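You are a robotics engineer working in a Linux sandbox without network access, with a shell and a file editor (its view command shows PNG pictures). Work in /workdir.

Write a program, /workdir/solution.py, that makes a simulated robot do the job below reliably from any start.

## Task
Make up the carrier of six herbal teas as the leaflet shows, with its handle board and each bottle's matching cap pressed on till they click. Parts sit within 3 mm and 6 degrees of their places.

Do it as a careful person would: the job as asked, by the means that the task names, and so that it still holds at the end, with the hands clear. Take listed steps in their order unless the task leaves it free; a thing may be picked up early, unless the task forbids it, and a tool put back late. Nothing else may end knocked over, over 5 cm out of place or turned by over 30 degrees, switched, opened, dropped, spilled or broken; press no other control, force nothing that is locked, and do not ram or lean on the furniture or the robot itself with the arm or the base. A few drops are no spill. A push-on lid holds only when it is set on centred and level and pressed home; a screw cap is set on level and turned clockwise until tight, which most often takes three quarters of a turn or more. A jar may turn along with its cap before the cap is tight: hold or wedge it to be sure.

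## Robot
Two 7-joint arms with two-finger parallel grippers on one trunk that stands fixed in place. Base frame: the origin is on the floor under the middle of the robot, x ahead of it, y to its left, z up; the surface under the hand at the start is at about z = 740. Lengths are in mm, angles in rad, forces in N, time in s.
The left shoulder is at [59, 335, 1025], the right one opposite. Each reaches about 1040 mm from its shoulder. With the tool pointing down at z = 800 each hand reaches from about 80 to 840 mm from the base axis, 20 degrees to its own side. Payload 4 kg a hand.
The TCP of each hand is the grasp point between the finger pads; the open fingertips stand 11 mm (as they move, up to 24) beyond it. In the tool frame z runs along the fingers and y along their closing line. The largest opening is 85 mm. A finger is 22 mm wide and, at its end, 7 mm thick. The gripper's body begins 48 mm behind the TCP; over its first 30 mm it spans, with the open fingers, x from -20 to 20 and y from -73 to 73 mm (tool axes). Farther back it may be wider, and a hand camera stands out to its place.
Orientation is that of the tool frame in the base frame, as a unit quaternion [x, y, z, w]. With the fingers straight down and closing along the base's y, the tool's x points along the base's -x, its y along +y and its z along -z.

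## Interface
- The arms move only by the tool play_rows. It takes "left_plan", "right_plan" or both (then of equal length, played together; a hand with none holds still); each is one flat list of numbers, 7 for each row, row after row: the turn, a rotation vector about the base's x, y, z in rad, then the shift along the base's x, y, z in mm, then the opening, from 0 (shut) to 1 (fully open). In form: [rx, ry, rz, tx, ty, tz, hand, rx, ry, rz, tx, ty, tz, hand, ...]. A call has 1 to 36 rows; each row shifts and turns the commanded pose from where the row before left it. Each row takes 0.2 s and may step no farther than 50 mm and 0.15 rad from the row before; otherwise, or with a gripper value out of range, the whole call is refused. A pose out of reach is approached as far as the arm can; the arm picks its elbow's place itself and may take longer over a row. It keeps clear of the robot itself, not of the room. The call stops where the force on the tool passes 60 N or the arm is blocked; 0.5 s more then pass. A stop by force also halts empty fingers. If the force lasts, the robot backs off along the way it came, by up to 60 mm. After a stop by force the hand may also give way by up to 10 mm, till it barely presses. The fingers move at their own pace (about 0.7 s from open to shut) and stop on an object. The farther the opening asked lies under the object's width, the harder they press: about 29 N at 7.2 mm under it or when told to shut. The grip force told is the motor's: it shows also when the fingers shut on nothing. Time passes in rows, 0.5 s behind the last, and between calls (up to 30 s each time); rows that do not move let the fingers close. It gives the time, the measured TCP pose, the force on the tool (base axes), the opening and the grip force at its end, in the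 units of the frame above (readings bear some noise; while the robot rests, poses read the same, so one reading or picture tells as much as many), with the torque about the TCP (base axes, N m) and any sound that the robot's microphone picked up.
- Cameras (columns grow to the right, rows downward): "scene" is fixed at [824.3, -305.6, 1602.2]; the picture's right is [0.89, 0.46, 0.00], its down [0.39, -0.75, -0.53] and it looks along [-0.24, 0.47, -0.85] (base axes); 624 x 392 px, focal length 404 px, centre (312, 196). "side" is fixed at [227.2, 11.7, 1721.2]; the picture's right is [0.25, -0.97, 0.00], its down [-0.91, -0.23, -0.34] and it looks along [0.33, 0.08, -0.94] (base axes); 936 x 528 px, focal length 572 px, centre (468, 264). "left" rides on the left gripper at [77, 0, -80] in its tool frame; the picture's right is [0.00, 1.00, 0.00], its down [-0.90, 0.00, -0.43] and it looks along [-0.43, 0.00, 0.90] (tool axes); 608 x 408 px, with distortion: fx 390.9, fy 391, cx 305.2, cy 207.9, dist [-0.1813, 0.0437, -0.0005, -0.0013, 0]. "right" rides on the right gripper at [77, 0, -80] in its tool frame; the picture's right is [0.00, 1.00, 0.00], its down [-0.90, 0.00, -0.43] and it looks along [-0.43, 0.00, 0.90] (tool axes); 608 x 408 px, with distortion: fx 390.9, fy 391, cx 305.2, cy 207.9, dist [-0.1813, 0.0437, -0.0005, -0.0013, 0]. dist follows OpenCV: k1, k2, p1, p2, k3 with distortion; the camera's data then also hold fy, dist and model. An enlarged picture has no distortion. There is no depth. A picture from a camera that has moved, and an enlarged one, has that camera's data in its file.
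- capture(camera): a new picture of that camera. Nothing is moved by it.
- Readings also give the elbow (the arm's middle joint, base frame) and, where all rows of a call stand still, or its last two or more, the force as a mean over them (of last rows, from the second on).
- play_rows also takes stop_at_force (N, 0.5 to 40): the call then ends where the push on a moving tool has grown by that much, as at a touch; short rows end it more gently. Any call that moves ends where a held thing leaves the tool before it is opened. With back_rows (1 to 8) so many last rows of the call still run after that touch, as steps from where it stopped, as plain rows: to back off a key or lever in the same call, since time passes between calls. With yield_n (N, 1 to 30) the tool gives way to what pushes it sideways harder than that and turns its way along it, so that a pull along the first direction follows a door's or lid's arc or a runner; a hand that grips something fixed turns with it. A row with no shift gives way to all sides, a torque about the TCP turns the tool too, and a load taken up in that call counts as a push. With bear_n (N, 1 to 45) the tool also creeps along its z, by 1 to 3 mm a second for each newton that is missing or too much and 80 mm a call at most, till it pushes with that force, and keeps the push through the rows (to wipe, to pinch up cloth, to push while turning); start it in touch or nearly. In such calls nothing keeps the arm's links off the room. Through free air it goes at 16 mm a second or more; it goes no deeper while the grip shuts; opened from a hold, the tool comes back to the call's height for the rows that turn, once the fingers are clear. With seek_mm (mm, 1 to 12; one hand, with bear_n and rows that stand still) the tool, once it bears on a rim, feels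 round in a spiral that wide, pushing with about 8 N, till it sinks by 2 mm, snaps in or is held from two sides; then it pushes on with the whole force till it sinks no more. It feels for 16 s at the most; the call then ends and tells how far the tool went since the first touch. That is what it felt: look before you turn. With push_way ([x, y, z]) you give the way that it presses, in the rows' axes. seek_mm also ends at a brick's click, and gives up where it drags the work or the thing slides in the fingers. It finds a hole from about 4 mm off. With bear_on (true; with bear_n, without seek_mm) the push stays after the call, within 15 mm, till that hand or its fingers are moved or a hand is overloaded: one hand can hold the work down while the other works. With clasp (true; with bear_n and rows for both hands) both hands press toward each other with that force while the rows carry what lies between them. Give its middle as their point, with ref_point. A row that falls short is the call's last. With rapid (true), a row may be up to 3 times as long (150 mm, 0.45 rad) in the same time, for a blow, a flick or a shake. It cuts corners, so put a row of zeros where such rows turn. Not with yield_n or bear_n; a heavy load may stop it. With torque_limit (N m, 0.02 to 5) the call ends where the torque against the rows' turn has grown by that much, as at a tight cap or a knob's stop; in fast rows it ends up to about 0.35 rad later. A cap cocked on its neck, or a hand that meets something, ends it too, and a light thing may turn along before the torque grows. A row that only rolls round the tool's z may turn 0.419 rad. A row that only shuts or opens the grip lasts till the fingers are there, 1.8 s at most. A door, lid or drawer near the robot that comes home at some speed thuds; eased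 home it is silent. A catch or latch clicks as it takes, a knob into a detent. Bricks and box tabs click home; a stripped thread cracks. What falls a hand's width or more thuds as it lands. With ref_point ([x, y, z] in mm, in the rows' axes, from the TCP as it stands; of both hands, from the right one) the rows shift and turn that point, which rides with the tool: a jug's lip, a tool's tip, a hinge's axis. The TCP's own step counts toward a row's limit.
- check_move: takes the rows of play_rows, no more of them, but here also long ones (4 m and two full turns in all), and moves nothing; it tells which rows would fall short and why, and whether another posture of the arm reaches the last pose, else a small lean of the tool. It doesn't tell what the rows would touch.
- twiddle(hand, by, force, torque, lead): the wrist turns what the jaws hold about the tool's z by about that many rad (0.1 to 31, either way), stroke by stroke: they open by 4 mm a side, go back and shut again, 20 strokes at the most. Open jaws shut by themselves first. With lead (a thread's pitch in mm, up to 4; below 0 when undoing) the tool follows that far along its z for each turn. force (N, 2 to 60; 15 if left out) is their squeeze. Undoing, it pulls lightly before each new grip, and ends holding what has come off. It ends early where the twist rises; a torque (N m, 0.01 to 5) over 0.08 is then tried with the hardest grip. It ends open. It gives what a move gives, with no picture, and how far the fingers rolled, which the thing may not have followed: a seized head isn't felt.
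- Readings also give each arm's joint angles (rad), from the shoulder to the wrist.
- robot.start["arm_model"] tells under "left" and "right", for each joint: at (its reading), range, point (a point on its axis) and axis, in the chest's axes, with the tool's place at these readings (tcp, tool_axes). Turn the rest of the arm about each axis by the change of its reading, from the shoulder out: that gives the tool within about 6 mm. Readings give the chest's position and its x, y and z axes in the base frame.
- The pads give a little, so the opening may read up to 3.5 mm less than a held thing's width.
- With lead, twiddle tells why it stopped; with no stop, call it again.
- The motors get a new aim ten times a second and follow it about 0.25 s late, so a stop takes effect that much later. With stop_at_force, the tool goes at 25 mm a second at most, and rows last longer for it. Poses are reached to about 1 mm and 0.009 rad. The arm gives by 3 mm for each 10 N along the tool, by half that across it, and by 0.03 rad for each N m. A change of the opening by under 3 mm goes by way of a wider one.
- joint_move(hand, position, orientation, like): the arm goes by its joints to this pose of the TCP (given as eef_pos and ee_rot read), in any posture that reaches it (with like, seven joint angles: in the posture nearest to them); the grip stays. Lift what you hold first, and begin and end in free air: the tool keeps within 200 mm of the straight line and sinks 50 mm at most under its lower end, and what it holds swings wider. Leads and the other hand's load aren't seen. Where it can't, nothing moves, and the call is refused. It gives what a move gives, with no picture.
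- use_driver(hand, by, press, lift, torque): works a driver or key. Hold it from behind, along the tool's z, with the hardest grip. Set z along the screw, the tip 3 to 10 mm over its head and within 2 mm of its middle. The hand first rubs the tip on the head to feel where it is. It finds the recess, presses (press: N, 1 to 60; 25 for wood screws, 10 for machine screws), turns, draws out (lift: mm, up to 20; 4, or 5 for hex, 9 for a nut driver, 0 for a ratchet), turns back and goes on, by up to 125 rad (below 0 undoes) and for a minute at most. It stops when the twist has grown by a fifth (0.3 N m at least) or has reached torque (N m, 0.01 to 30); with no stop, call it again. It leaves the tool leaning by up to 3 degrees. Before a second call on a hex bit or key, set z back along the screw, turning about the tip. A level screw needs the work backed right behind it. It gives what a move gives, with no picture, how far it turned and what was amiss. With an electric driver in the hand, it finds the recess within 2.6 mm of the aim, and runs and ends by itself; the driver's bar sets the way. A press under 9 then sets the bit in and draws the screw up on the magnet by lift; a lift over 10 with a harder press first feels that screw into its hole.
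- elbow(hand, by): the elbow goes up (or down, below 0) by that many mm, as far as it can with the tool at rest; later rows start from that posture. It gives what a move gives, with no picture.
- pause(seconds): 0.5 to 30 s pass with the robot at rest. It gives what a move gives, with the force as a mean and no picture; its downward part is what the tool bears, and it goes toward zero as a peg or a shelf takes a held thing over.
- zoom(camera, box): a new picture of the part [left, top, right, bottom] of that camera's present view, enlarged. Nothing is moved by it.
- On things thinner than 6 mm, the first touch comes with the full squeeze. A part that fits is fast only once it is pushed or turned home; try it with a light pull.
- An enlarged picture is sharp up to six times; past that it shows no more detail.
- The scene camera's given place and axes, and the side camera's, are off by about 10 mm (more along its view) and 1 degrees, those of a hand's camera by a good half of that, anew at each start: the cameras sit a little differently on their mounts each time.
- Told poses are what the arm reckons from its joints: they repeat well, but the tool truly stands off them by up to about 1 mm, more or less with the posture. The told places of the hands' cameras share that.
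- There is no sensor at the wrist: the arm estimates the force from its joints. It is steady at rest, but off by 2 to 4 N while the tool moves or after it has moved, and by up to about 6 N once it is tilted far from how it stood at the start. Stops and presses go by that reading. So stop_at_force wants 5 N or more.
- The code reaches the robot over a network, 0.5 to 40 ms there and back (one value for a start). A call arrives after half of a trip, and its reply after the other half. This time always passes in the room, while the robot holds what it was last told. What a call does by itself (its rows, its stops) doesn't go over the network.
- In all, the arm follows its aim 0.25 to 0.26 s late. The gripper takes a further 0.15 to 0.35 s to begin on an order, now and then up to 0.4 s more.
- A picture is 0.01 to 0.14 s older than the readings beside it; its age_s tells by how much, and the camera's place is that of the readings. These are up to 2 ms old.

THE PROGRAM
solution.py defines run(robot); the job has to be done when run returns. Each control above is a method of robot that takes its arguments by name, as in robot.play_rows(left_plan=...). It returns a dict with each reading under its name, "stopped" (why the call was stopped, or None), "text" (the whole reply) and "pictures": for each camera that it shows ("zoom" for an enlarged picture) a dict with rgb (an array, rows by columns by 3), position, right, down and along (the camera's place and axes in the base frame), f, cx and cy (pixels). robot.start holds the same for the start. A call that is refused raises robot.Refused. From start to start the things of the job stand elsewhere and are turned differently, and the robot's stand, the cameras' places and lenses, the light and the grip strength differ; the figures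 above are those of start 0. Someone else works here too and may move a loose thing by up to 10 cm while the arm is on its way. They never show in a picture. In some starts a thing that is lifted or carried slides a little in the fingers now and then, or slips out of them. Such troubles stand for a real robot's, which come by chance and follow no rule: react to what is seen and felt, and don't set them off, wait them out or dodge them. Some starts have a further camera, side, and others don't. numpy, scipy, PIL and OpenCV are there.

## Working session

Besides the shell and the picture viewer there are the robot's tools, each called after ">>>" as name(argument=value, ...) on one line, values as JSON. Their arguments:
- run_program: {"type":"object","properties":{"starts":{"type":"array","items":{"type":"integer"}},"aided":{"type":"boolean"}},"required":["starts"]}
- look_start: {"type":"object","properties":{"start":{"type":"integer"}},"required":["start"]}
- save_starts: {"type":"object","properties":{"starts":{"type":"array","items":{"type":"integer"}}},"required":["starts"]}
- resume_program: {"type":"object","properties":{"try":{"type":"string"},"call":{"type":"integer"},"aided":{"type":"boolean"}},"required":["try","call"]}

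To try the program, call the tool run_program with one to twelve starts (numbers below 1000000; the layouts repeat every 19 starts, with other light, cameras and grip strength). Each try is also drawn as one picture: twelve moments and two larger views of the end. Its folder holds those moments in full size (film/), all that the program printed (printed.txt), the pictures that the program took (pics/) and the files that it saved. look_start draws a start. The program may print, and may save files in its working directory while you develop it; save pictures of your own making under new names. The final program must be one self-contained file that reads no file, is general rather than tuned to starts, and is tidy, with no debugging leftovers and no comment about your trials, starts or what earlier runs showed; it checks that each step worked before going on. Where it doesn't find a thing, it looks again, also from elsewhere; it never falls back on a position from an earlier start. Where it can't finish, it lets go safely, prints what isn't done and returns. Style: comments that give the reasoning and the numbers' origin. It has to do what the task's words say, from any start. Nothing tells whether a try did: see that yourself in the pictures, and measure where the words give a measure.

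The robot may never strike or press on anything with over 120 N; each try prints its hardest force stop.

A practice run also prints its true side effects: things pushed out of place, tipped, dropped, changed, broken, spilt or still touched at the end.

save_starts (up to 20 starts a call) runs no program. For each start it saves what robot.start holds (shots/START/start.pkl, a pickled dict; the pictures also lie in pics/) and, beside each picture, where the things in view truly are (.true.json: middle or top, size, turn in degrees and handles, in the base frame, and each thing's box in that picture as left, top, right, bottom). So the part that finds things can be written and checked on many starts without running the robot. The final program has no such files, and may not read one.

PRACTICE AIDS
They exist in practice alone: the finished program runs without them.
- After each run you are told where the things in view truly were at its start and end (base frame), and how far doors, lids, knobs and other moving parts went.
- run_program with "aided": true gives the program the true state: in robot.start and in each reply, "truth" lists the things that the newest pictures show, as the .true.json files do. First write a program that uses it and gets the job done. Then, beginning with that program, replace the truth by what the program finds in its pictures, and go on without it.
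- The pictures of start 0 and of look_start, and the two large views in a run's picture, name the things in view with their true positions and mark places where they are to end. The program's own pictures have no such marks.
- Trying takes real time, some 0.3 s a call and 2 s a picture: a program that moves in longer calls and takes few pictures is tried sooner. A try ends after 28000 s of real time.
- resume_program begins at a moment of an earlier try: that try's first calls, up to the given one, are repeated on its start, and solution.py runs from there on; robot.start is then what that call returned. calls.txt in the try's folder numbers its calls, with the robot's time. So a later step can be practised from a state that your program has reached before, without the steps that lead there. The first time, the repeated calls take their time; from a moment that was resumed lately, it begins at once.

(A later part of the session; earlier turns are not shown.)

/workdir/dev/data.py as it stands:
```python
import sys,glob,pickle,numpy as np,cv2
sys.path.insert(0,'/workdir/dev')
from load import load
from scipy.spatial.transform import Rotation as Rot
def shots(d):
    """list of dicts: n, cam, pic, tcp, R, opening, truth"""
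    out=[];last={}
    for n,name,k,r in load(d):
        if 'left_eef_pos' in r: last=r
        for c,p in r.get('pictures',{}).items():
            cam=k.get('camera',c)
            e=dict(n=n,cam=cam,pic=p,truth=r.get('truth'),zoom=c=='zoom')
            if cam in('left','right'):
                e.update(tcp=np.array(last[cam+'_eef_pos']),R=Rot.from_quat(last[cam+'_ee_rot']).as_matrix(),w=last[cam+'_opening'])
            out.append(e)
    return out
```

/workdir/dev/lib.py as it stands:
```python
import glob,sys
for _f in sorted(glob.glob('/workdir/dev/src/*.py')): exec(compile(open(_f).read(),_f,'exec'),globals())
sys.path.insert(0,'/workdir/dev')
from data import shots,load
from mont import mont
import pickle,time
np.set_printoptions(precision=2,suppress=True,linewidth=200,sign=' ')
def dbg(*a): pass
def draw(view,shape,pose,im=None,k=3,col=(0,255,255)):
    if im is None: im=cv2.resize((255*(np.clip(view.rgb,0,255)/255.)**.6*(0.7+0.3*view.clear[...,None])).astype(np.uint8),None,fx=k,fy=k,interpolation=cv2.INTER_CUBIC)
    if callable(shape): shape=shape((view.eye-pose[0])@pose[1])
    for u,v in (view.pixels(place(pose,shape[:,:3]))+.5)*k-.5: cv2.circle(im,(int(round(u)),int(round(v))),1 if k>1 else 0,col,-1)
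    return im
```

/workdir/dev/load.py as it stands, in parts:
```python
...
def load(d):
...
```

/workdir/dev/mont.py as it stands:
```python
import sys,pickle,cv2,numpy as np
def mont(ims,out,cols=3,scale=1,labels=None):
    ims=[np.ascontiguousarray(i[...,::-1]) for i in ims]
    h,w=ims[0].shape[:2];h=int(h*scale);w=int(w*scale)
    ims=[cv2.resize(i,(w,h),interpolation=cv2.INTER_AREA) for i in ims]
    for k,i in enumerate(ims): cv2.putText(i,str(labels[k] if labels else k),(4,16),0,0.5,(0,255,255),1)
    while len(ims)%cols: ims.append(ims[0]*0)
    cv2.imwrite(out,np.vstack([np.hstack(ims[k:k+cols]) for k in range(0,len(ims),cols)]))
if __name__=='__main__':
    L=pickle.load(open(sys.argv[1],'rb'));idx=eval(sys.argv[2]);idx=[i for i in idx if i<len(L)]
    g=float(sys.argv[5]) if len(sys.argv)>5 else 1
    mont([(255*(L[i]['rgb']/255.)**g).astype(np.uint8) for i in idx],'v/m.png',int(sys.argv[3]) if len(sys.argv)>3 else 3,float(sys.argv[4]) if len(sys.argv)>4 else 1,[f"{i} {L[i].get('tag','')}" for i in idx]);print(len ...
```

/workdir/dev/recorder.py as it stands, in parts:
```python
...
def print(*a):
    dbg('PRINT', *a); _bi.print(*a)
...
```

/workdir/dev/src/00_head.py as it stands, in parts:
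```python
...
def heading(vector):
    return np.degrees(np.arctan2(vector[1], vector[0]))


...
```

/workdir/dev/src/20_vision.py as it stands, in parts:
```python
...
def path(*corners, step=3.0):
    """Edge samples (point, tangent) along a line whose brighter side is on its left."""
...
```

>>> run_program(starts=[0,1,4], aided=true)

```text
start 0: the program ran to its end; ended at 491 s after 317 calls; force stops 0; side effects: none; picture: runs/009_start0/film.png
truly, at the start (base frame, mm): wooden bottle carrier middle [632.0, 126.0, 771.0], turned -95.0 degrees; short divider middle [749.0, -35.0, 777.0], turned 0.0 degrees; short divider middle [749.0, -75.0, 777.0], turned 0.0 degrees; yellow tea bottle middle [445.0, 190.0, 802.0], turned -4.0 degrees; yellow tea bottle middle [739.0, 405.0, 802.0], turned 34.0 degrees; red tea bottle middle [720.0, 289.0, 802.0], turned 9.0 degrees; red tea bottle middle [521.0, 288.0, 802.0], turned 50.0 degrees; green tea bottle middle [630.0, 303.0, 802.0], turned -11.0 degrees; green tea bottle middle [506.0, 373.0, 802.0], turned 14.0 degrees; handle board middle [749.0, -115.0, 829.0], turned 0.0 degrees; yellow bottle cap middle [575.0, -34.0, 747.0], turned 62.0 degrees; yellow bottle cap middle [444.0, -34.0, 747.0], turned 71.0 degrees; red bottle cap middle [503.0, -118.0, 747.0], turned 108.0 degrees; red bottle cap middle [514.0, -30.0, 747.0], turned 90.0 degrees; green bottle cap middle [626.0, -198.0, 747.0], turned 119.0 degrees; green bottle cap middle [599.0, -121.0, 747.0], turned 93.0 degrees
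truly, at the end (base frame, mm): wooden bottle carrier middle [633.0, 126.0, 771.0], turned -95.0 degrees; short divider middle [635.0, 156.0, 781.0], turned -5.0 degrees; short divider middle [629.0, 96.0, 781.0], turned -5.0 degrees; yellow tea bottle middle [670.0, 183.0, 810.0], turned -1.0 degrees; yellow tea bottle middle [610.0, 189.0, 810.0], turned -1.0 degrees; red tea bottle middle [603.0, 130.0, 810.0], turned 3.0 degrees; red tea bottle middle [662.0, 124.0, 810.0], turned 44.0 degrees; green tea bottle middle [598.0, 70.0, 810.0], turned -16.0 degrees; green tea bottle middle [657.0, 64.0, 810.0], turned 8.0 degrees; handle board middle [633.0, 126.0, 833.0], turned 84.0 degrees; yellow bottle cap middle [610.0, 189.0, 868.0], turned 35.0 degrees; yellow bottle cap middle [670.0, 183.0, 868.0], turned 75.0 degrees; red bottle cap middle [603.0, 130.0, 868.0], turned 109.0 degrees; red bottle cap middle [662.0, 124.0, 868.0], turned 85.0 degrees; green bottle cap middle [598.0, 70.0, 868.0], turned 137.0 degrees; green bottle cap middle [657.0, 64.0, 868.0], turned 87.0 degrees
Done

start 1: the program ran to its end; ended at 129 s after 84 calls; force stops 0; side effects: cr handle is still touched; picture: runs/009_start1/film.png
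truly, at the start (base frame, mm): wooden bottle carrier middle [700.0, 107.0, 771.0], turned -82.0 degrees; short divider middle [749.0, -35.0, 777.0], turned 0.0 degrees; short divider middle [749.0, -75.0, 777.0], turned 0.0 degrees; yellow tea bottle middle [548.0, 186.0, 802.0], turned -64.0 degrees; yellow tea bottle middle [721.0, 387.0, 802.0], turned 47.0 degrees; red tea bottle middle [752.0, 296.0, 802.0], turned 30.0 degrees; red tea bottle middle [617.0, 420.0, 802.0], turned 1.0 degrees; green tea bottle middle [664.0, 280.0, 802.0], turned 4.0 degrees; green tea bottle middle [461.0, 271.0, 802.0], turned -7.0 degrees; handle board middle [749.0, -115.0, 829.0], turned 0.0 degrees; yellow bottle cap middle [577.0, 47.0, 747.0], turned 78.0 degrees; yellow bottle cap middle [503.0, -189.0, 747.0], turned 97.0 degrees; red bottle cap middle [526.0, -113.0, 747.0], turned 79.0 degrees; red bottle cap middle [404.0, 82.0, 747.0], turned 116.0 degrees; green bottle cap middle [667.0, -163.0, 747.0], turned 61.0 degrees; green bottle cap middle [492.0, -13.0, 747.0], turned 80.0 degrees
truly, at the end (base frame, mm): wooden bottle carrier middle [700.0, 107.0, 771.0], turned -82.0 degrees; short divider middle [695.0, 137.0, 781.0], turned 7.0 degrees; short divider middle [704.0, 78.0, 781.0], turned 8.0 degrees; yellow tea bottle middle [548.0, 186.0, 802.0], turned -64.0 degrees; yellow tea bottle middle [721.0, 387.0, 802.0], turned 47.0 degrees; red tea bottle middle [752.0, 296.0, 802.0], turned 30.0 degrees; red tea bottle middle [617.0, 420.0, 802.0], turned 1.0 degrees; green tea bottle middle [664.0, 280.0, 802.0], turned 4.0 degrees; green tea bottle middle [461.0, 271.0, 802.0], turned -7.0 degrees; handle board middle [717.0, 89.0, 960.0], turned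 97.0 degrees; yellow bottle cap middle [577.0, 47.0, 747.0], turned 78.0 degrees; yellow bottle cap middle [503.0, -189.0, 747.0], turned 97.0 degrees; red bottle cap middle [526.0, -113.0, 747.0], turned 79.0 degrees; red bottle cap middle [404.0, 82.0, 747.0], turned 116.0 degrees; green bottle cap middle [667.0, -163.0, 747.0], turned 61.0 degrees; green bottle cap middle [492.0, -13.0, 747.0], turned 80.0 degrees
Setback: the carrier is not where it was
Setback: the arm fell short
Setback: the arm fell short
Setback: the arm fell short
Not done: from step 2

start 4: the program ran to its end; ended at 163 s after 104 calls; force stops 0; side effects: cr handle is still touched; picture: runs/009_start4/film.png
truly, at the start (base frame, mm): wooden bottle carrier middle [631.0, 123.0, 771.0], turned -82.0 degrees; short divider middle [749.0, -35.0, 777.0], turned 0.0 degrees; short divider middle [749.0, -75.0, 777.0], turned 0.0 degrees; yellow tea bottle middle [470.0, 278.0, 802.0], turned -62.0 degrees; yellow tea bottle middle [727.0, 390.0, 802.0], turned 59.0 degrees; red tea bottle middle [703.0, 290.0, 802.0], turned 46.0 degrees; red tea bottle middle [642.0, 429.0, 802.0], turned 17.0 degrees; green tea bottle middle [571.0, 303.0, 802.0], turned 1.0 degrees; green tea bottle middle [450.0, 366.0, 802.0], turned -38.0 degrees; handle board middle [753.0, -115.0, 829.0], turned 0.0 degrees; yellow bottle cap middle [476.0, 48.0, 747.0], turned 77.0 degrees; yellow bottle cap middle [457.0, -190.0, 747.0], turned 105.0 degrees; red bottle cap middle [505.0, -89.0, 747.0], turned 97.0 degrees; red bottle cap middle [574.0, -27.0, 747.0], turned 73.0 degrees; green bottle cap middle [598.0, -167.0, 747.0], turned 81.0 degrees; green bottle cap middle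 [624.0, -105.0, 747.0], turned 79.0 degrees
truly, at the end (base frame, mm): wooden bottle carrier middle [631.0, 123.0, 771.0], turned -82.0 degrees; short divider middle [636.0, 74.0, 781.0], turned -77.0 degrees; short divider middle [627.0, 152.0, 781.0], turned 8.0 degrees; yellow tea bottle middle [470.0, 278.0, 802.0], turned -62.0 degrees; yellow tea bottle middle [727.0, 390.0, 802.0], turned 59.0 degrees; red tea bottle middle [703.0, 290.0, 802.0], turned 46.0 degrees; red tea bottle middle [642.0, 429.0, 802.0], turned 17.0 degrees; green tea bottle middle [571.0, 303.0, 802.0], turned 1.0 degrees; green tea bottle middle [450.0, 366.0, 802.0], turned -38.0 degrees; handle board middle [606.0, -323.0, 964.0], turned 45.0 degrees; yellow bottle cap middle [476.0, 48.0, 747.0], turned 77.0 degrees; yellow bottle cap middle [457.0, -190.0, 747.0], turned 105.0 degrees; red bottle cap middle [505.0, -89.0, 747.0], turned 97.0 degrees; red bottle cap middle [574.0, -27.0, 747.0], turned 73.0 degrees; green bottle cap middle [598.0, -167.0, 747.0], turned 81.0 degrees; green bottle cap middle [624.0, -105.0, 747.0], turned 79.0 degrees
Setback: a move was stopped: stopped in row 18 (left hand): the held thing left the tool; the commanded pose is now the measured one
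Setback: no divider was found
Setback: a move was stopped: stopped in row 5 (left hand): the arm was blocked (upper arm on something outside); the commanded pose is now the measured one
Setback: a move was stopped: stopped in row 4 (left hand): the arm was blocked (upper arm on something outside); the commanded pose is now the measured one
Setback: a move was stopped: stopped in row 3 (left hand): the arm was blocked (upper arm on something outside); the commanded pose is now the measured one
Not done: from step 1
```

```bash
cd /workdir; cut -c1-170 runs/009_start0/log.txt | head -150
```

```text
[4] calib right 1.0 [-0.15  1.36  2.98] [0.95 1.   1.05]
[8] calib left 0.9900990099009901 [  6.89   3.63 -11.62] [0.96 1.   1.04]
[20] carrier? [632.47 125.4  740.11] 0.9197368421052632
[20] carrier? [634.84 149.52 739.84] 0.4907125970955758
[20] bottle? [738.09 404.17 740.43] 0.88 1.00 {'yellow': 0.88, 'red': 0.0, 'green': 0.0, 'wood': 0.4, 'grey': 0.0}
[20] bottle? [505.58 372.36 740.04] 0.88 0.94 {'yellow': 0.0, 'red': 0.15, 'green': 0.18, 'wood': 0.13, 'grey': 0.4}
[20] bottle? [629.87 302.41 740.28] 0.86 0.84 {'yellow': 0.0, 'red': 0.11, 'green': 0.26, 'wood': 0.21, 'grey': 0.22}
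[20] bottle? [719.59 288.32 740.25] 0.86 0.86 {'yellow': 0.0, 'red': 0.81, 'green': 0.0, 'wood': 0.06, 'grey': 0.03}
[20] bottle? [521.05 287.77 739.73] 0.85 0.86 {'yellow': 0.01, 'red': 0.69, 'green': 0.0, 'wood': 0.16, 'grey': 0.0}
[20] bottle? [445.09 189.17 740.  ] 0.76 0.83 {'yellow': 0.89, 'red': 0.0, 'green': 0.0, 'wood': 0.75, 'grey': 0.0}
[20] bottle? [510.26 -40.73 740.15] 0.70 0.18 {'yellow': 0.0, 'red': 0.3, 'green': 0.0, 'wood': 0.0, 'grey': 0.67}
[20] bottle? [461.38 -42.72 738.96] 0.53 0.19 {'yellow': 0.18, 'red': 0.0, 'green': 0.0, 'wood': 0.01, 'grey': 0.81}
[20] bottle? [ 502.08 -102.63  740.39] 0.47 0.13 {'yellow': 0.0, 'red': 0.21, 'green': 0.0, 'wood': 0.0, 'grey': 0.77}
[20] bottle? [857.07 432.39 739.9 ] 0.47 0.24 {'yellow': 0.0, 'red': 0.0, 'green': 0.0, 'wood': 0.03, 'grey': 0.97}
[20] bottle? [860.31 359.39 739.74] 0.45 0.18 {'yellow': 0.01, 'red': 0.01, 'green': 0.05, 'wood': 0.31, 'grey': 0.59}
[20] bottle? [ 701.03 -111.16  739.59] 0.45 0.20 {'yellow': 0.07, 'red': 0.0, 'green': 0.0, 'wood': 0.92, 'grey': 0.07}
[20] bottle? [516.44  15.31 740.56] 0.45 0.13 {'yellow': 0.04, 'red': 0.13, 'green': 0.0, 'wood': 0.0, 'grey': 0.81}
[20] bottle? [857.61 321.27 739.92] 0.43 0.22 {'yellow': 0.02, 'red': 0.04, 'green': 0.03, 'wood': 0.05, 'grey': 0.83}
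[20] bottle? [867.84 227.45 740.2 ] 0.42 0.26 {'yellow': 0.06, 'red': 0.02, 'green': 0.02, 'wood': 0.31, 'grey': 0.59}
[20] bottle? [556.6  -42.22 739.12] 0.39 0.16 {'yellow': 0.2, 'red': 0.03, 'green': 0.01, 'wood': 0.0, 'grey': 0.75}
[20] bottle? [869.98  74.1  740.46] 0.39 0.15 {'yellow': 0.03, 'red': 0.09, 'green': 0.01, 'wood': 0.29, 'grey': 0.58}
[20] bottle? [759.54 446.44 740.07] 0.37 0.16 {'yellow': 0.22, 'red': 0.0, 'green': 0.0, 'wood': 0.06, 'grey': 0.67}
[20] bottle? [808.19 345.62 740.07] 0.37 0.19 {'yellow': 0.03, 'red': 0.01, 'green': 0.01, 'wood': 0.24, 'grey': 0.61}
[20] bottle? [770.85  -3.87 740.11] 0.36 0.13 {'yellow': 0.02, 'red': 0.0, 'green': 0.0, 'wood': 0.22, 'grey': 0.78}
[20] bottle? [812.58 207.41 739.47] 0.36 0.19 {'yellow': 0.03, 'red': 0.05, 'green': 0.02, 'wood': 0.25, 'grey': 0.62}
[20] bottle? [758.23 -64.82 741.11] 0.35 0.19 {'yellow': 0.03, 'red': 0.0, 'green': 0.0, 'wood': 1.0, 'grey': 0.0}
[20] bottle? [ 387.38 -131.98  740.  ] 0.35 0.18 {'yellow': 0.0, 'red': 0.0, 'green': 0.0, 'wood': 0.0, 'grey': 1.0}
[20] bottle? [821.26  77.34 738.38] 0.35 0.24 {'yellow': 0.03, 'red': 0.18, 'green': 0.07, 'wood': 0.48, 'grey': 0.23}
[20] bottle? [820.84  50.72 740.55] 0.34 0.22 {'yellow': 0.01, 'red': 0.07, 'green': 0.15, 'wood': 0.39, 'grey': 0.34}
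[20] bottle? [ 770.58 -112.15  740.32] 0.34 0.25 {'yellow': 0.05, 'red': 0.0, 'green': 0.0, 'wood': 0.93, 'grey': 0.07}
[20] bottle? [697.14  -3.86 739.9 ] 0.34 0.16 {'yellow': 0.03, 'red': 0.0, 'green': 0.0, 'wood': 0.4, 'grey': 0.6}
[20] bottle? [ 805.06 -141.2   740.39] 0.33 0.19 {'yellow': 0.22, 'red': 0.0, 'green': 0.0, 'wood': 0.65, 'grey': 0.35}
[20] bottle? [379.55 428.8  740.04] 0.33 0.08 {'yellow': 0.0, 'red': 0.0, 'green': 0.0, 'wood': 0.0, 'grey': 1.0}
[20] yellow cap? [575.15 -37.27 737.94] 0.90 1.00 tint 1.00 even 0.99 around 0.83
[20] yellow cap? [443.34 -36.98 737.99] 0.90 1.00 tint 1.00 even 0.99 around 1.00
[20] yellow cap? [513.82 -32.7  737.95] 0.82 1.00 tint 0.00 even 0.98 around 0.94
[20] yellow cap? [ 503.09 -118.72  739.27] 0.81 1.00 tint 0.00 even 0.95 around 1.00
[20] yellow cap? [752.7  440.72 740.04] 0.34 0.20 tint 0.81 even 0.90 around 0.61
[20] yellow cap? [735.1  393.57 739.01] 0.30 0.21 tint 0.49 even 0.71 around 0.77
[20] yellow cap? [449.37 178.65 739.86] 0.30 0.26 tint 0.65 even 0.72 around 0.62
[20] yellow cap? [834.79 112.06 739.34] 0.27 0.22 tint 0.54 even 0.60 around 0.52
[20] red cap? [513.76 -32.72 737.96] 0.87 1.00 tint 1.00 even 0.98 around 0.94
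[20] red cap? [ 503.1  -118.68  739.28] 0.87 1.00 tint 1.00 even 0.95 around 1.00
[20] red cap? [575.09 -37.11 738.17] 0.87 1.00 tint 0.00 even 0.99 around 0.83
[20] red cap? [443.38 -37.01 737.95] 0.87 1.00 tint 0.00 even 0.99 around 1.00
[20] red cap? [753.58 441.75 739.98] 0.31 0.23 tint 0.00 even 0.64 around 0.79
[20] red cap? [448.76 179.08 740.27] 0.28 0.16 tint 0.00 even 0.65 around 0.58
[20] red cap? [732.58 394.55 740.58] 0.28 0.18 tint 0.00 even 0.57 around 0.88
[20] green cap? [ 799.9  -306.48  739.58] 0.88 0.54 tint 1.00 even 0.72 around 1.00
[20] green cap? [ 598.62 -121.33  738.77] 0.79 0.95 tint 1.00 even 0.95 around 1.00
[20] green cap? [ 626.52 -197.66  741.12] 0.79 0.99 tint 1.00 even 0.97 around 1.00
[20] green cap? [477.32 -22.56 739.6 ] 0.29 0.29 tint 0.00 even 0.91 around 0.56
[20] green cap? [542.51 -49.97 740.31] 0.27 0.17 tint 0.00 even 0.94 around 0.48
[20] green cap? [546.3  -13.75 739.06] 0.27 0.20 tint 0.00 even 0.27 around 0.56
[20] divider? [748.92 -75.65 744.82] 0.7093735933303833 0.9234042553191489
[20] divider? [749.2  -35.69 744.57] 0.7080198526382446 0.9354838709677419
[20] divider? [810.71 -35.62 744.56] 0.39730340242385864 0.4583333333333333
[20] divider? [763.51 -35.66 744.68] 0.3876238763332367 0.5673076923076923
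[20] handle? [ 749.52 -115.5   745.04] 0.7959203124046326 0.6648199445983379
[20] handle? [ 737.85 -115.    745.51] 0.6722424626350403 0.2970027247956403
[20] handle? [ 763.25 -115.76  744.69] 0.6172916293144226 0.3026706231454006
[20] handle? [738.16 -84.62 746.98] 0.5364168882369995 0.15616438356164383
[20] survey [632.47 125.4  740.11] -5.49202285857442 [('yellow bottle', [738.0, 404.0, 740.0]), ('green bottle', [506.0, 372.0, 740.0]), ('red bottle', [521.0, 288.0, 740
[20] dot [(np.float64(0.8), np.float64(0.2)), (np.float64(0.6), np.float64(0.4)), (np.float64(0.44), np.float64(0.56)), (np.float64(0.48), np.float64(0.52))]
[20] take divider [749.2  -35.69 744.57] cost 9.1 yaw 0 put -5 (25, 0)
[22] bottle? [ 797.38 -132.36  740.26] 0.56 0.24 {'yellow': 0.36, 'red': 0.0, 'green': 0.0, 'wood': 0.95, 'grey': 0.05}
[22] bottle? [868.47  55.44 740.52] 0.54 0.26 {'yellow': 0.03, 'red': 0.0, 'green': 0.05, 'wood': 0.35, 'grey': 0.58}
[22] bottle? [874.75  93.92 739.86] 0.54 0.26 {'yellow': 0.0, 'red': 0.04, 'green': 0.0, 'wood': 0.26, 'grey': 0.53}
[22] bottle? [787.27 -51.31 739.89] 0.50 0.33 {'yellow': 0.0, 'red': 0.0, 'green': 0.0, 'wood': 0.0, 'grey': 0.0}
[22] bottle? [809.12 -98.66 739.99] 0.48 0.23 {'yellow': 0.0, 'red': 0.0, 'green': 0.0, 'wood': 0.5, 'grey': 0.5}
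[22] bottle? [827.08  75.11 740.12] 0.47 0.14 {'yellow': 0.02, 'red': 0.33, 'green': 0.02, 'wood': 0.3, 'grey': 0.33}
[22] bottle? [736.67 -38.63 739.82] 0.45 0.15 {'yellow': 0.04, 'red': 0.0, 'green': 0.0, 'wood': 0.69, 'grey': 0.31}
[22] bottle? [816.97  16.5  739.75] 0.45 0.19 {'yellow': 0.0, 'red': 0.0, 'green': 0.0, 'wood': 0.0, 'grey': 1.0}
[22] bottle? [785.03 -82.92 739.83] 0.44 0.22 {'yellow': 0.0, 'red': 0.0, 'green': 0.0, 'wood': 0.94, 'grey': 0.03}
[22] bottle? [730.86  80.57 739.94] 0.41 0.17 {'yellow': 0.0, 'red': 0.0, 'green': 0.0, 'wood': 0.07, 'grey': 0.91}
[22] bottle? [890.3   65.66 740.06] 0.40 0.26 {'yellow': 0.0, 'red': 0.0, 'green': 0.0, 'wood': 0.3, 'grey': 0.69}
[22] bottle? [794.96  -6.83 739.82] 0.40 0.38 {'yellow': 0.0, 'red': 0.0, 'green': 0.0, 'wood': 0.34, 'grey': 0.66}
[22] spot divider [749.6  -35.85 743.42] [ 0.4  -0.16 -1.15]
[24] settle divider [-0.97  0.24  0.04] 0.87
[28] settle divider [-0.03  0.2  -0.4 ] 0.87
[28] gripped 5.2 0.87 [-0.22  0.    0.11] [0.   0.18 0.  ]
[30] load divider 0.78 [ 1.35 -0.14 -0.71] [ 0.01 -1.27  0.09]
[30] carrier [631.86 125.45 739.56] -5.53 [-0.61  0.05 -0.55] 0.91
[33] load divider 0.80 [ 0.56  0.03 -0.49] [-0.   -0.43  0.01]
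[33] carrier [631.88 125.41 740.15] -5.54 [ 0.02 -0.04  0.59] 0.95
[35] lowered -2.0 False stopped in row 31 (left hand): the force on the tool changed by as much as was asked; the commanded pose now lies on the row's line, as far along 
[38] placed divider [-0.42  0.45  1.51] 0.81
[39] take handle [ 749.52 -115.5   745.04] cost 4.6 yaw -0 put 84 (40, 0)
[41] bottle? [ 781.96 -238.41  739.81] 0.83 0.23 {'yellow': 0.0, 'red': 0.0, 'green': 0.0, 'wood': 0.0, 'grey': 1.0}
[41] bottle? [ 733.32 -252.01  739.59] 0.64 0.28 {'yellow': 0.0, 'red': 0.0, 'green': 0.0, 'wood': 0.0, 'grey': 1.0}
[41] bottle? [777.   -62.88 740.03] 0.52 0.22 {'yellow': 0.12, 'red': 0.0, 'green': 0.0, 'wood': 1.0, 'grey': 0.0}
[41] bottle? [828.42   9.81 739.7 ] 0.50 0.25 {'yellow': 0.0, 'red': 0.0, 'green': 0.02, 'wood': 0.17, 'grey': 0.75}
[41] bottle? [724.5  -99.2  739.98] 0.48 0.19 {'yellow': 0.14, 'red': 0.0, 'green': 0.0, 'wood': 1.0, 'grey': 0.0}
[41] bottle? [ 780.38 -113.07  739.75] 0.46 0.25 {'yellow': 0.0, 'red': 0.0, 'green': 0.0, 'wood': 0.83, 'grey': 0.17}
[41] bottle? [890.07  -6.01 739.87] 0.42 0.11 {'yellow': 0.0, 'red': 0.0, 'green': 0.0, 'wood': 0.0, 'grey': 1.0}
[41] bottle? [808.26  -2.71 739.9 ] 0.40 0.19 {'yellow': 0.0, 'red': 0.0, 'green': 0.0, 'wood': 0.07, 'grey': 0.93}
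[41] bottle? [863.52 -18.19 739.89] 0.39 0.10 {'yellow': 0.0, 'red': 0.0, 'green': 0.0, 'wood': 0.0, 'grey': 1.0}
[41] bottle? [751.39 -99.22 740.03] 0.37 0.14 {'yellow': 0.0, 'red': 0.0, 'green': 0.0, 'wood': 0.0, 'grey': 0.0}
[41] bottle? [778.86 -87.16 739.99] 0.34 0.24 {'yellow': 0.0, 'red': 0.0, 'green': 0.0, 'wood': 1.0, 'grey': 0.0}
[41] bottle? [800.61  25.18 739.82] 0.33 0.18 {'yellow': 0.0, 'red': 0.0, 'green': 0.12, 'wood': 0.06, 'grey': 0.78}
[41] spot handle [ 747.7  -114.76  744.68] [-1.82  0.74 -0.36]
[43] settle handle [-0.08 -0.11 -0.23] 0.82
[47] settle handle [ 0.48  1.22 -0.28] 1.00
[47] gripped 4.8 1.00 [ 1.8  -0.03  1.37] [ 0.   -1.37  0.04]
[48] take divider [748.92 -75.65 744.82] cost 3.3 yaw -0 put -6 (25, 0)
[50] bottle? [ 793.11 -209.4   740.17] 0.81 0.22 {'yellow': 0.0, 'red': 0.0, 'green': 0.0, 'wood': 0.0, 'grey': 1.0}
[50] bottle? [863.62  49.83 739.63] 0.64 0.24 {'yellow': 0.0, 'red': 0.01, 'green': 0.07, 'wood': 0.33, 'grey': 0.58}
[50] bottle? [ 742.6  -183.52  740.29] 0.59 0.26 {'yellow': 0.0, 'red': 0.0, 'green': 0.0, 'wood': 0.0, 'grey': 1.0}
[50] bottle? [ 748.18 -214.01  739.91] 0.56 0.27 {'yellow': 0.0, 'red': 0.0, 'green': 0.0, 'wood': 0.0, 'grey': 1.0}
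[50] bottle? [792.   -61.78 740.27] 0.50 0.31 {'yellow': 0.0, 'red': 0.0, 'green': 0.0, 'wood': 1.0, 'grey': 0.0}
[50] bottle? [732.63  53.72 740.  ] 0.48 0.22 {'yellow': 0.0, 'red': 0.0, 'green': 0.0, 'wood': 0.15, 'grey': 0.84}
[50] bottle? [784.89 -91.02 739.76] 0.47 0.31 {'yellow': 0.0, 'red': 0.0, 'green': 0.0, 'wood': 0.0, 'grey': 0.0}
[50] bottle? [816.29   6.72 739.7 ] 0.47 0.17 {'yellow': 0.0, 'red': 0.0, 'green': 0.0, 'wood': 0.0, 'grey': 1.0}
[50] bottle? [758.38 -65.46 740.02] 0.43 0.24 {'yellow': 0.0, 'red': 0.0, 'green': 0.0, 'wood': 1.0, 'grey': 0.0}
[50] bottle? [821.68  44.83 740.64] 0.40 0.30 {'yellow': 0.0, 'red': 0.0, 'green': 0.23, 'wood': 0.24, 'grey': 0.52}
[50] bottle? [730.14  26.21 740.25] 0.38 0.17 {'yellow': 0.0, 'red': 0.0, 'green': 0.0, 'wood': 0.0, 'grey': 1.0}
[50] bottle? [ 717.59 -211.03  739.69] 0.30 0.17 {'yellow': 0.0, 'red': 0.0, 'green': 0.0, 'wood': 0.0, 'grey': 1.0}
[50] spot divider [748.57 -75.59 743.38] [-0.34  0.06 -1.44]
[52] settle divider [ 6.    0.12 -0.03] 0.58
[56] settle divider [-6.55  0.52  0.12] 0.74
[56] gripped 5.2 0.76 [-1.49  0.04 -1.17] [-0.    1.61 -0.  ]
[58] load divider 0.74 [-1.93 -0.04 -1.85] [0.   2.16 0.02]
[58] carrier [632.2  125.75 739.61] -5.59 [ 0.31  0.34 -0.54] 0.88
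[61] load divider 0.74 [-0.31 -0.01 -0.47] [-0.    0.41  0.01]
[61] carrier [632.32 125.78 740.08] -5.51 [0.12 0.03 0.46] 0.95
[63] lowered 46.8 False stopped in row 12 (left hand): the force on the tool changed by as much as was asked; the commanded pose now lies on the row's line, as far along 
[66] load divider 0.69 [-0.61  0.06 -0.83] [-0.    0.78 -0.  ]
[66] carrier [632.1  125.66 739.72] -5.52 [-0.22 -0.12 -0.36] 0.89
[68] lowered 45.8 False stopped in row 13 (left hand): the force on the tool changed by as much as was asked; the commanded pose now lies on the row's line, as far along 
[71] load divider 0.70 [ 1.05 -0.03 -0.22] [-0.   -1.04  0.  ]
[71] carrier [631.94 125.75 740.03] -5.55 [-0.16  0.09  0.31] 0.96
[73] lowered 47.5 False stopped in row 13 (left hand): the force on the tool changed by as much as was asked; the commanded pose now lies on the row's line, as far along 
[76] load divider 0.66 [ 0.23  0.06 -0.62] [-0.   -0.11 -0.04]
[76] carrier [632.   125.68 739.94] -5.51 [ 0.06 -0.07 -0.09] 0.94
[78] lowered -3.4 False None
[81] placed divider [-1.56 -0.37  2.59] 0.90
[84] load handle 1.00 [ 1.75 -0.06 -0.  ] [ 0.   -0.74  0.07]
[84] carrier [632.87 125.8  738.94] -5.55 [ 0.87  0.12 -1.  ] 0.96
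[87] load handle 1.00 [ 0.8  -0.03 -0.64] [ 0.   -0.22  0.04]
[87] carrier [632.56 126.01 738.93] -5.51 [-0.31  0.21 -0.01] 0.94
[89] lowered 1.3 True stopped in row 34 (right hand): the force on the tool changed by as much as was asked; the commanded pose now lies on the row's line, as far along a
[90] pressed 0.6 True None
[93] placed handle [-0.15 -5.76 -0.35] 0.69
[94] take yellow bottle [445.09 189.17 740.  ] cost 4.9 yaw 0 put 2 (6, 0)
[96] bottle? [445.03 189.57 740.24] 0.93 1.00 {'yellow': 0.93, 'red': 0.0, 'green': 0.0, 'wood': 0.8, 'grey': 0.0}
[96] bottle? [514.04  48.35 740.09] 0.88 0.29 {'yellow': 0.0, 'red': 0.0, 'green': 0.0, 'wood': 0.0, 'grey': 1.0}
[96] bottle? [521.01 288.26 740.12] 0.87 1.00 {'yellow': 0.0, 'red': 0.59, 'green': 0.0, 'wood': 0.25, 'grey': 0.0}
[96] bottle? [470.53  49.59 739.94] 0.76 0.23 {'yellow': 0.0, 'red': 0.0, 'green': 0.0, 'wood': 0.0, 'grey': 1.0}
[96] bottle? [501.92 326.8  740.07] 0.65 0.23 {'yellow': 0.0, 'red': 0.05, 'green': 0.03, 'wood': 0.08, 'grey': 0.76}
[96] bottle? [553.18  49.07 739.9 ] 0.63 0.35 {'yellow': 0.0, 'red': 0.0, 'green': 0.0, 'wood': 0.28, 'grey': 0.72}
```

```bash
cd /workdir; cat > dev/calls.py <<'E'
from lib import *
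L=load(sys.argv[1]);a,b=int(sys.argv[2]),int(sys.argv[3])
for n,name,k,r in L:
    if not a<=n<=b: continue
    if 'refused' in r: print(n,name,'REFUSED',r['refused'][:200]);continue
    side=[s for s in('left','right') if s+'_plan' in k or k.get('hand')==s]
    if not side: print(n,name,k.get('camera',''));continue
    s=side[0];R=Rot.from_quat(r[s+'_ee_rot']).as_matrix()
    ex=[l for l in r['text'].splitlines() if l.startswith('heard')]
    print(n,s[0],len(k.get(s+'_plan',[]))//7,'t%.0f'%r['time'],np.round(r[s+'_eef_pos']).astype(int),'yaw%.0f tilt%.0f'%(heading(R[:,1])-90 if heading(R[:,1])<0 else heading(-R[:,1])-90,np.degrees(np.arccos(-R[2,2]))),'w%.1f'%r[s+'_opening'],'F',np.round(r[s+'_force']).astype(int),'elb',np.round(r[s+'_elbow']).astype(int),'q',np.round(r[s+'_joint angles'],1) if len(sys.argv)>4 else '',(r['stopped'] or '')[:70],*ex)
E
grep -v "cap?\|bottle?" runs/009_start1/log.txt | cut -c1-170 | tail -22; python dev/calls.py runs/009_start1 62 84 q; grep -v "cap?\|bottle?" runs/009_start4/log.txt | cut -c1-170 | tail -22;  python dev/calls.py runs/009_start4 54 104 q
```

```text
[43] settle handle [ 0.79 -0.13 -0.11] 0.78
[47] settle handle [-0.49 -0.15 -0.09] 0.85
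[47] gripped 5.3 0.85 [0.24 0.   0.65] [ 0.   -0.25  0.01]
[48] take divider [749.93 -74.6  745.28] cost 3.3 yaw -0 put 8 (25, 0)
[50] spot divider [749.51 -74.34 743.64] [-0.42  0.26 -1.65]
[52] settle divider [ 0.35 -0.15  0.05] 0.82
[56] settle divider [-0.33  0.16 -0.31] 0.89
[56] gripped 4.8 0.89 [0.02 0.   0.06] [ 0.   -0.02  0.01]
[58] load divider 0.78 [-0.3  -0.09  0.09] [ 0.    0.34 -0.04]
[58] carrier [700.56 107.89 739.85] 7.62 [ 0.25  0.46 -0.42] 0.95
[61] load divider 0.78 [ 0.4   0.03 -0.09] [-0.   -0.43 -0.02]
[61] carrier [700.77 107.88 740.39] 7.62 [ 0.21 -0.01  0.54] 0.92
[63] lowered -0.7 False stopped in row 31 (left hand): the force on the tool changed by as much as was asked; the commanded pose now lies on the row's line, as far along 
[66] placed divider [-0.91  0.33  1.59] 0.89
[69] load handle 0.85 [0.54 0.05 0.69] [ 0.   -0.45  0.01]
[69] carrier [700.11 107.98 740.06] 7.77 [-0.65  0.1  -0.33] 0.50
[69] carrier [700.11 107.98 740.06] 7.77 [-0.65  0.1  -0.33] 0.50
[69] PRINT Setback: the carrier is not where it was
[76] PRINT Setback: the arm fell short
[78] PRINT Setback: the arm fell short
[84] PRINT Setback: the arm fell short
[84] PRINT Not done: from step 2
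62 l 1 t92 [ 698   77  875] yaw-172 tilt25 w4.8 F [ 2 -2 -1] elb [  331   188  1314] q [ 0.5  0.8  0.   1.3  0.3  0.7 -0.8] 
63 l 31 t99 [ 698   77  816] yaw-172 tilt25 w4.8 F [ 0  0  1] elb [  347   172  1289] q [ 0.5  0.9  0.1  1.3  0.4  0.6 -0.9] stopped in row 31 (left hand): the force on the tool changed by as muc
64 l 2 t100 [ 698   77  816] yaw-172 tilt25 w22.1 F [ 1 -2 -1] elb [  347   172  1289] q [ 0.5  0.9  0.1  1.3  0.4  0.6 -0.9] 
65 l 6 t102 [ 698   77  884] yaw-172 tilt25 w22.1 F [ 0  0  0] elb [  327   189  1318] q [ 0.5  0.8  0.   1.3  0.3  0.7 -0.8] 
66 capture left
67 l 12 t105 [  448   309  1040] yaw-180 tilt20 w22.1 F [ 0 -2  0] elb [   51   336  1445] q [ 0.  -0.  -0.   2.   0.   0.8 -0.1] 
68 r 21 t110 [  702   100  1048] yaw-265 tilt50 w4.8 F [ 0  2 -1] elb [ 447 -291 1187] q [ 0.1  1.2 -1.1  0.4  0.2  1.3  1.2] 
69 capture right
70 l 2 t114 [  449   309  1040] yaw-180 tilt20 w36.7 F [ 0  0  0] elb [   52   336  1445] q [ 0.  -0.  -0.   2.   0.   0.8 -0.1] 
71 r 1 t115 [  702    99  1050] yaw-265 tilt50 w4.8 F [ 0  2 -2] elb [ 447 -292 1187] q [ 0.1  1.2 -1.1  0.4  0.2  1.3  1.2] 
72 l 2 t116 [  462   309  1046] yaw-180 tilt25 w85.2 F [ 0 -1 -1] elb [   43   336  1445] q [ 0.  -0.  -0.   2.   0.   0.8 -0.1] 
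73 capture left
74 l 6 t118 [  664   310  1044] yaw-180 tilt25 w85.2 F [ 0 -2  0] elb [  232   331  1409] q [ 0.   0.4 -0.   1.4  0.   0.9 -0.1] 
75 capture left
76 l 7 t120 [  668   102  1050] yaw-179 tilt25 w81.6 F [-4 28  6] elb [  256   240  1386] q [ 0.5  0.5  0.   1.2  0.2  1.  -0.5] 
77 l 2 t121 [  668   102  1050] yaw-179 tilt25 w81.1 F [-4 28  6] elb [  256   241  1387] q [ 0.4  0.5  0.   1.2  0.2  1.  -0.5] 
78 l 8 t123 [  459   287  1040] yaw-181 tilt24 w85.2 F [ 0 -2  0] elb [   47   339  1445] q [ 0.3 -0.   0.1  2.   0.1  0.8 -0.2] 
79 l 2 t124 [  459   286  1039] yaw-181 tilt24 w85.2 F [ 0 -2  1] elb [   48   339  1445] q [ 0.3 -0.   0.1  2.   0.1  0.8 -0.2] 
80 l 2 t125 [  464   310  1046] yaw-180 tilt25 w85.2 F [ 0 -2 -2] elb [   44   339  1445] q [ 0.2 -0.   0.2  2.   0.   0.8 -0.1] 
81 capture left
82 l 6 t127 [  664   310  1045] yaw-180 tilt25 w85.2 F [ 0 -2  1] elb [  231   311  1409] q [ 0.1  0.4  0.2  1.4 -0.1  0.9  0. ] 
83 capture left
84 l 7 t129 [  668   102  1050] yaw-179 tilt25 w81.6 F [-4 28  5] elb [  248   222  1385] q [ 0.5  0.5  0.2  1.2  0.1  1.  -0.4] 
[68] spot divider [748.12 -75.15 744.07] [-0.08 -0.16 -1.44]
[70] settle divider [ 0.2   0.34 -1.12] 0.85
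[74] settle divider [ 0.08  0.28 -0.08] 0.87
[74] gripped 5.0 0.87 [ 0.79  0.01 -0.38] [-0.   -0.74 -0.02]
[76] load divider 0.81 [ 0.38 -0.01 -0.19] [-0.   -0.36 -0.02]
[76] carrier [630.41 123.24 740.54] 7.85 [-0.09  0.14  0.33] 0.81
[79] load divider 0.80 [ 0.11  0.1  -0.09] [-0.   -0.1  -0.12]
[79] carrier [630.51 123.36 740.34] 7.85 [ 0.1   0.12 -0.2 ] 0.78
[81] lowered -1.5 False stopped in row 31 (left hand): the force on the tool changed by as much as was asked; the commanded pose now lies on the row's line, as far along 
[84] placed divider [-0.92 -0.49  1.1 ] 0.85
[84] PRINT Setback: no divider was found
[99] carrier? [630.38 123.13 740.31] 0.858114674441205
[99] carrier? [626.91 148.32 740.22] 0.5142571285642822
[99] handle? [ 669.77 -200.76  743.93] 0.3224668800830841 0.06965174129353234
[99] handle? [ 588.09 -183.94  743.87] 0.29395821690559387 0.09523809523809523
[99] handle? [ 658.4  -200.31  743.77] 0.2885834872722626 0.06467661691542288
[99] handle? [ 614.07 -184.24  743.93] 0.27458426356315613 0.06147540983606557
[99] survey [630.38 123.13 740.31] 7.849074248391563 [('yellow bottle', [469.0, 278.0, 742.0]), ('green bottle', [449.0, 366.0, 741.0]), ('yellow bottle', [726.0, 390.0, 
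[100] PRINT Setback: a move was stopped: stopped in row 5 (left hand): the arm was blocked (upper arm on something outside); the commanded pose is now the measured one
[102] PRINT Setback: a move was stopped: stopped in row 4 (left hand): the arm was blocked (upper arm on something outside); the commanded pose is now the measured one
[104] PRINT Setback: a move was stopped: stopped in row 3 (left hand): the arm was blocked (upper arm on something outside); the commanded pose is now the measured one
[104] PRINT Not done: from step 1
54 capture left
55 l 6 t83 [ 365 -100 1045] yaw-180 tilt25 w85.3 F [-1  0  2] elb [   30   129  1393] q [ 1.8  0.5  0.9  1.5 -0.   1.1 -0.9] 
56 capture left
57 l 11 t95 [  450   308  1040] yaw-180 tilt20 w85.3 F [-3 -1  1] elb [   75   436  1432] q [ 1.6 -0.3  1.3  2.   0.5  0.9 -0.5] 
58 r 10 t98 [ 744 -114  975] yaw-180 tilt40 w25.2 F [ 0 -1  1] elb [ 278 -192 1357] q [ 0.6  0.7  0.3  1.4  0.2  0.5 -0.6] 
59 capture right
60 r 2 t99 [ 743 -114  944] yaw-180 tilt40 w25.2 F [ 0  0  2] elb [ 286 -182 1348] q [ 0.6  0.7  0.3  1.5  0.2  0.4 -0.6] 
61 capture right
62 r 1 t100 [ 743 -115  938] yaw-180 tilt40 w25.2 F [ 2  0  1] elb [ 288 -180 1345] q [ 0.6  0.7  0.3  1.5  0.2  0.3 -0.6] 
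63 r 6 t101 [ 744 -114  915] yaw-180 tilt40 w25.2 F [ 0  0  1] elb [ 295 -172 1336] q [ 0.6  0.7  0.3  1.5  0.2  0.3 -0.6] 
64 r 2 t103 [ 744 -114  915] yaw-180 tilt40 w5.0 F [ 0 -1  2] elb [ 296 -172 1336] q [ 0.6  0.7  0.3  1.5  0.2  0.3 -0.6] 
65 capture right
66 r 20 t108 [ 600 -330 1000] yaw-135 tilt40 w4.7 F [ 1  0  0] elb [ 186 -500 1389] q [-0.9  0.5 -0.8  1.7 -0.3  0.6  1.2] 
67 l 13 t112 [744 -75 892] yaw-180 tilt25 w24.1 F [-2  1  0] elb [  328    57  1200] q [ 0.8  1.1  0.7  0.6 -0.4  1.1 -0.5] 
68 capture left
69 l 3 t114 [744 -75 840] yaw-180 tilt25 w24.1 F [ 0  0  1] elb [  329    47  1183] q [ 0.8  1.2  0.7  0.7 -0.4  1.  -0.5] 
70 capture left
71 l 1 t114 [743 -76 834] yaw-180 tilt25 w24.1 F [ 1  0  1] elb [  329    46  1180] q [ 0.8  1.2  0.7  0.7 -0.4  1.  -0.5] 
72 l 6 t116 [743 -75 811] yaw-180 tilt25 w24.1 F [ 1 -1  1] elb [  331    43  1171] q [ 0.8  1.2  0.7  0.8 -0.4  0.9 -0.5] 
73 l 2 t118 [744 -75 811] yaw-180 tilt25 w5.0 F [ 0  0  2] elb [  331    43  1170] q [ 0.8  1.2  0.7  0.7 -0.4  0.9 -0.5] 
74 capture left
75 l 17 t122 [ 622  152  947] yaw-172 tilt25 w5.0 F [ 0  0  1] elb [  211   143  1370] q [ 0.9  0.6  0.8  1.6 -0.4  0.7 -0.2] 
76 capture left
77 l 1 t122 [ 622  152  948] yaw-172 tilt25 w5.0 F [-1 -1  1] elb [  213   143  1369] q [ 0.9  0.6  0.8  1.6 -0.4  0.7 -0.2] 
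78 l 5 t124 [ 622  152  880] yaw-172 tilt25 w5.0 F [ 0  0  2] elb [  241   132  1349] q [ 0.9  0.7  0.7  1.7 -0.4  0.5 -0.2] 
79 capture left
80 l 1 t125 [ 622  152  874] yaw-172 tilt25 w5.0 F [ 0 -2  2] elb [  244   131  1346] q [ 0.8  0.7  0.7  1.7 -0.4  0.5 -0.2] 
81 l 31 t132 [ 622  152  815] yaw-172 tilt25 w5.0 F [-1  0  3] elb [  274   121  1321] q [ 0.8  0.8  0.6  1.8 -0.5  0.4 -0.1] stopped in row 31 (left hand): the force on the tool changed by as muc
82 l 2 t133 [ 622  152  815] yaw-172 tilt25 w22.0 F [ 0 -1  2] elb [  273   121  1321] q [ 0.8  0.8  0.6  1.8 -0.5  0.4 -0.1] 
83 l 6 t135 [ 622  152  884] yaw-172 tilt25 w22.0 F [ 0  0  1] elb [  238   130  1350] q [ 0.9  0.7  0.7  1.7 -0.4  0.5 -0.2] 
84 capture left
85 l 2 t136 [ 622  152  883] yaw-172 tilt25 w36.7 F [ 0 -1  0] elb [  239   130  1349] q [ 0.9  0.7  0.7  1.7 -0.5  0.5 -0.2] 
86 l 2 t137 [ 621  151  906] yaw-172 tilt25 w36.7 F [ 1 -1  3] elb [  228   134  1357] q [ 0.9  0.6  0.7  1.7 -0.4  0.6 -0.2] 
87 r 4 t138 [ 600 -329 1051] yaw-135 tilt40 w4.7 F [ 1  0  0] elb [ 167 -479 1403] q [-0.9  0.5 -0.8  1.7 -0.3  0.8  1.2] 
88 l 7 t141 [  464   310  1045] yaw-180 tilt25 w85.0 F [-1 -2  1] elb [   47   369  1444] q [ 1.1 -0.1  0.9  2.   0.2  0.7 -0.2] 
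89 capture left
90 l 6 t143 [  664   310  1044] yaw-180 tilt25 w85.0 F [-2  0  1] elb [  235   240  1397] q [ 0.5  0.5  0.7  1.4 -0.5  0.9  0.3] 
91 capture left
92 l 7 t145 [  665    80  1045] yaw-180 tilt25 w85.0 F [-2  0  2] elb [  227   135  1358] q [ 0.9  0.6  0.8  1.2 -0.4  1.  -0.2] 
93 capture left
94 l 5 t146 [ 665 -100 1045] yaw-180 tilt25 w85.0 F [-2  1  2] elb [  269    60  1270] q [ 0.9  0.9  0.8  0.6 -0.4  1.4 -0.5] 
95 capture left
96 l 6 t148 [ 464  -60 1045] yaw-180 tilt25 w85.0 F [-1  0  1] elb [   72   107  1381] q [ 1.6  0.5  1.   1.4 -0.2  1.  -0.6] 
97 capture left
98 l 6 t150 [  485   130  1045] yaw-180 tilt25 w85.0 F [ 1 -1  1] elb [   76   231  1434] q [ 1.5  0.2  1.1  1.8 -0.   0.8 -0.4] 
99 capture left
100 l 5 t159 [  384   205  1045] yaw-180 tilt25 w85.0 F [-1 -1  2] elb [   72   440  1431] q [ 1.6 -0.3  0.8  2.1  0.6  1.  -1.1] stopped in row 5 (left hand): the arm was blocked (upper arm on someth
101 l 2 t160 [  384   205  1045] yaw-180 tilt25 w85.0 F [-2 -1  1] elb [   72   440  1431] q [ 1.6 -0.3  0.8  2.1  0.6  1.  -1.1] 
102 l 4 t161 [  422   249  1042] yaw-180 tilt25 w85.0 F [ 0  0  1] elb [   74   438  1431] q [ 1.6 -0.3  1.   2.1  0.6  0.9 -0.9] stopped in row 4 (left hand): the arm was blocked (upper arm on someth
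103 l 2 t162 [  422   250  1042] yaw-180 tilt25 w85.0 F [ 0 -1  2] elb [   74   438  1431] q [ 1.6 -0.3  1.   2.1  0.6  0.9 -0.9] 
104 l 3 t163 [  434   265  1042] yaw-181 tilt25 w85.0 F [ 0  0  2] elb [   75   437  1432] q [ 1.6 -0.3  1.1  2.1  0.6  0.9 -0.8] stopped in row 3 (left hand): the arm was blocked (upper arm on someth
```

```bash
cd /workdir; cat > dev/pics.py <<'E'
from lib import *
S={s['n'] or s['cam']:s for s in shots(sys.argv[1])};ns=[n for n in eval(sys.argv[2]) if n in S]
mont([(255*(S[n]['pic']['rgb']/255.)**.7).astype(np.uint8) for n in ns],'v/m.png',int(sys.argv[3]) if len(sys.argv)>3 else 3,float(sys.argv[4]) if len(sys.argv)>4 else 1,ns)
E
python dev/calls.py runs/009_start4 1 36 q; python - <<'E'
import sys;sys.path.insert(0,'dev')
from lib import *
A={s['n']:s for s in shots('runs/009_start4')};B={s['n']:s for s in shots('runs/009_start1')};C={s['n']:s for s in shots('runs/009_start0')}
L=[A[28],A[84],A[93],B[69],C[52],C[56]]
mont([(255*(s['pic']['rgb']/255.)**.7).astype(np.uint8) for s in L],'v/m.png',3,1,[s['n'] for s in L])
E
```

```text
1 r 13 t3 [ 479 -220 1029] yaw-90 tilt5 w85.3 F [ 1  1 -1] elb [ 187 -323 1426] q [ 0.1  0.3 -0.1  1.6 -0.   1.3  1.4] 
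2 capture right
3 r 13 t6 [ 480 -380 1030] yaw-180 tilt15 w85.3 F [ 0  0  1] elb [ 108 -336 1443] q [-0.   0.1  0.2  1.8 -0.1  0.9  0.2] 
4 capture right
5 l 13 t11 [  480   150  1029] yaw-90 tilt5 w85.3 F [ 1 -1  2] elb [  216   329  1416] q [ 0.   0.4 -0.4  1.5  0.1  1.3  1.1] 
6 capture left
7 l 13 t14 [  450   309  1041] yaw-180 tilt20 w85.3 F [ 0 -1  1] elb [   50   334  1445] q [-0.1 -0.  -0.2  2.   0.   0.8 -0.1] 
8 capture left
9 l 2 t16 [  464   309  1046] yaw-180 tilt25 w85.3 F [ 0  0  1] elb [   44   334  1445] q [-0.1 -0.  -0.2  2.   0.   0.8 -0.1] 
10 capture left
11 l 6 t18 [  664   310  1044] yaw-180 tilt25 w85.3 F [ 0 -1  0] elb [  234   346  1408] q [-0.1  0.4 -0.2  1.4  0.1  0.9 -0.1] 
12 capture left
13 l 7 t20 [  664    79  1045] yaw-180 tilt25 w85.3 F [ 0 -1  1] elb [  267   238  1379] q [ 0.4  0.6 -0.1  1.2  0.3  1.  -0.6] 
14 capture left
15 l 5 t22 [ 664 -100 1045] yaw-180 tilt25 w85.3 F [ 0  0  0] elb [  308   117  1289] q [ 0.7  0.9 -0.   0.6  0.3  1.4 -0.8] 
16 capture left
17 l 6 t24 [ 464  -60 1045] yaw-180 tilt25 w85.3 F [-1  0  0] elb [  168   194  1408] q [ 0.9  0.4 -0.   1.4  0.4  1.1 -1.1] 
18 capture left
19 l 6 t26 [  484   130  1046] yaw-180 tilt25 w85.3 F [-1 -1  2] elb [  114   300  1441] q [ 0.6  0.1  0.   1.8  0.3  0.8 -0.8] 
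20 capture left
21 l 9 t38 [742 -35 942] yaw-180 tilt25 w24.1 F [-2 -2  1] elb [  355   141  1259] q [ 0.6  1.   0.   0.7  0.3  1.1 -0.7] 
22 capture left
23 l 4 t40 [743 -35 841] yaw-180 tilt25 w24.1 F [-2 -2  2] elb [  367   129  1230] q [ 0.6  1.1  0.   0.9  0.3  0.9 -0.7] 
24 capture left
25 l 1 t41 [743 -35 835] yaw-180 tilt25 w24.1 F [ 0  0  2] elb [  368   128  1228] q [ 0.6  1.1  0.   0.9  0.3  0.9 -0.7] 
26 l 6 t42 [743 -35 812] yaw-180 tilt25 w24.1 F [ 1 -1  2] elb [  372   124  1218] q [ 0.6  1.1  0.   0.9  0.3  0.8 -0.7] 
27 l 2 t44 [743 -35 813] yaw-180 tilt25 w5.0 F [ 0 -1  1] elb [  372   124  1218] q [ 0.6  1.1  0.   0.9  0.3  0.8 -0.7] 
28 capture left
29 l 18 t49 [ 620  153  998] yaw-172 tilt25 w0.0 F [-1  0  3] elb [  227   252  1403] q [ 0.5  0.5  0.1  1.5  0.3  0.8 -0.7] stopped in row 18 (left hand): the held thing left the tool; the comma heard: thud
30 l 2 t50 [ 620  153  998] yaw-172 tilt25 w14.8 F [ 0 -1  3] elb [  227   252  1403] q [ 0.5  0.5  0.1  1.5  0.3  0.8 -0.7] 
31 r 2 t51 [ 480 -380 1030] yaw-180 tilt15 w85.3 F [ 2  0  0] elb [ 109 -336 1443] q [-0.   0.1  0.2  1.8 -0.1  0.9  0.2] 
32 r 1 t52 [ 480 -380 1030] yaw-180 tilt15 w85.3 F [ 2 -1  0] elb [ 109 -336 1443] q [-0.   0.1  0.2  1.8 -0.1  0.9  0.2] 
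33 l 7 t54 [  464   310  1045] yaw-180 tilt25 w85.3 F [-2  0  2] elb [   44   338  1445] q [ 0.2 -0.   0.1  2.   0.   0.7 -0.1] 
34 capture left
35 l 6 t56 [  665   311  1044] yaw-180 tilt25 w85.3 F [ 0 -1  0] elb [  232   317  1409] q [ 0.1  0.4  0.1  1.4 -0.   0.9 -0. ] 
36 capture left
```

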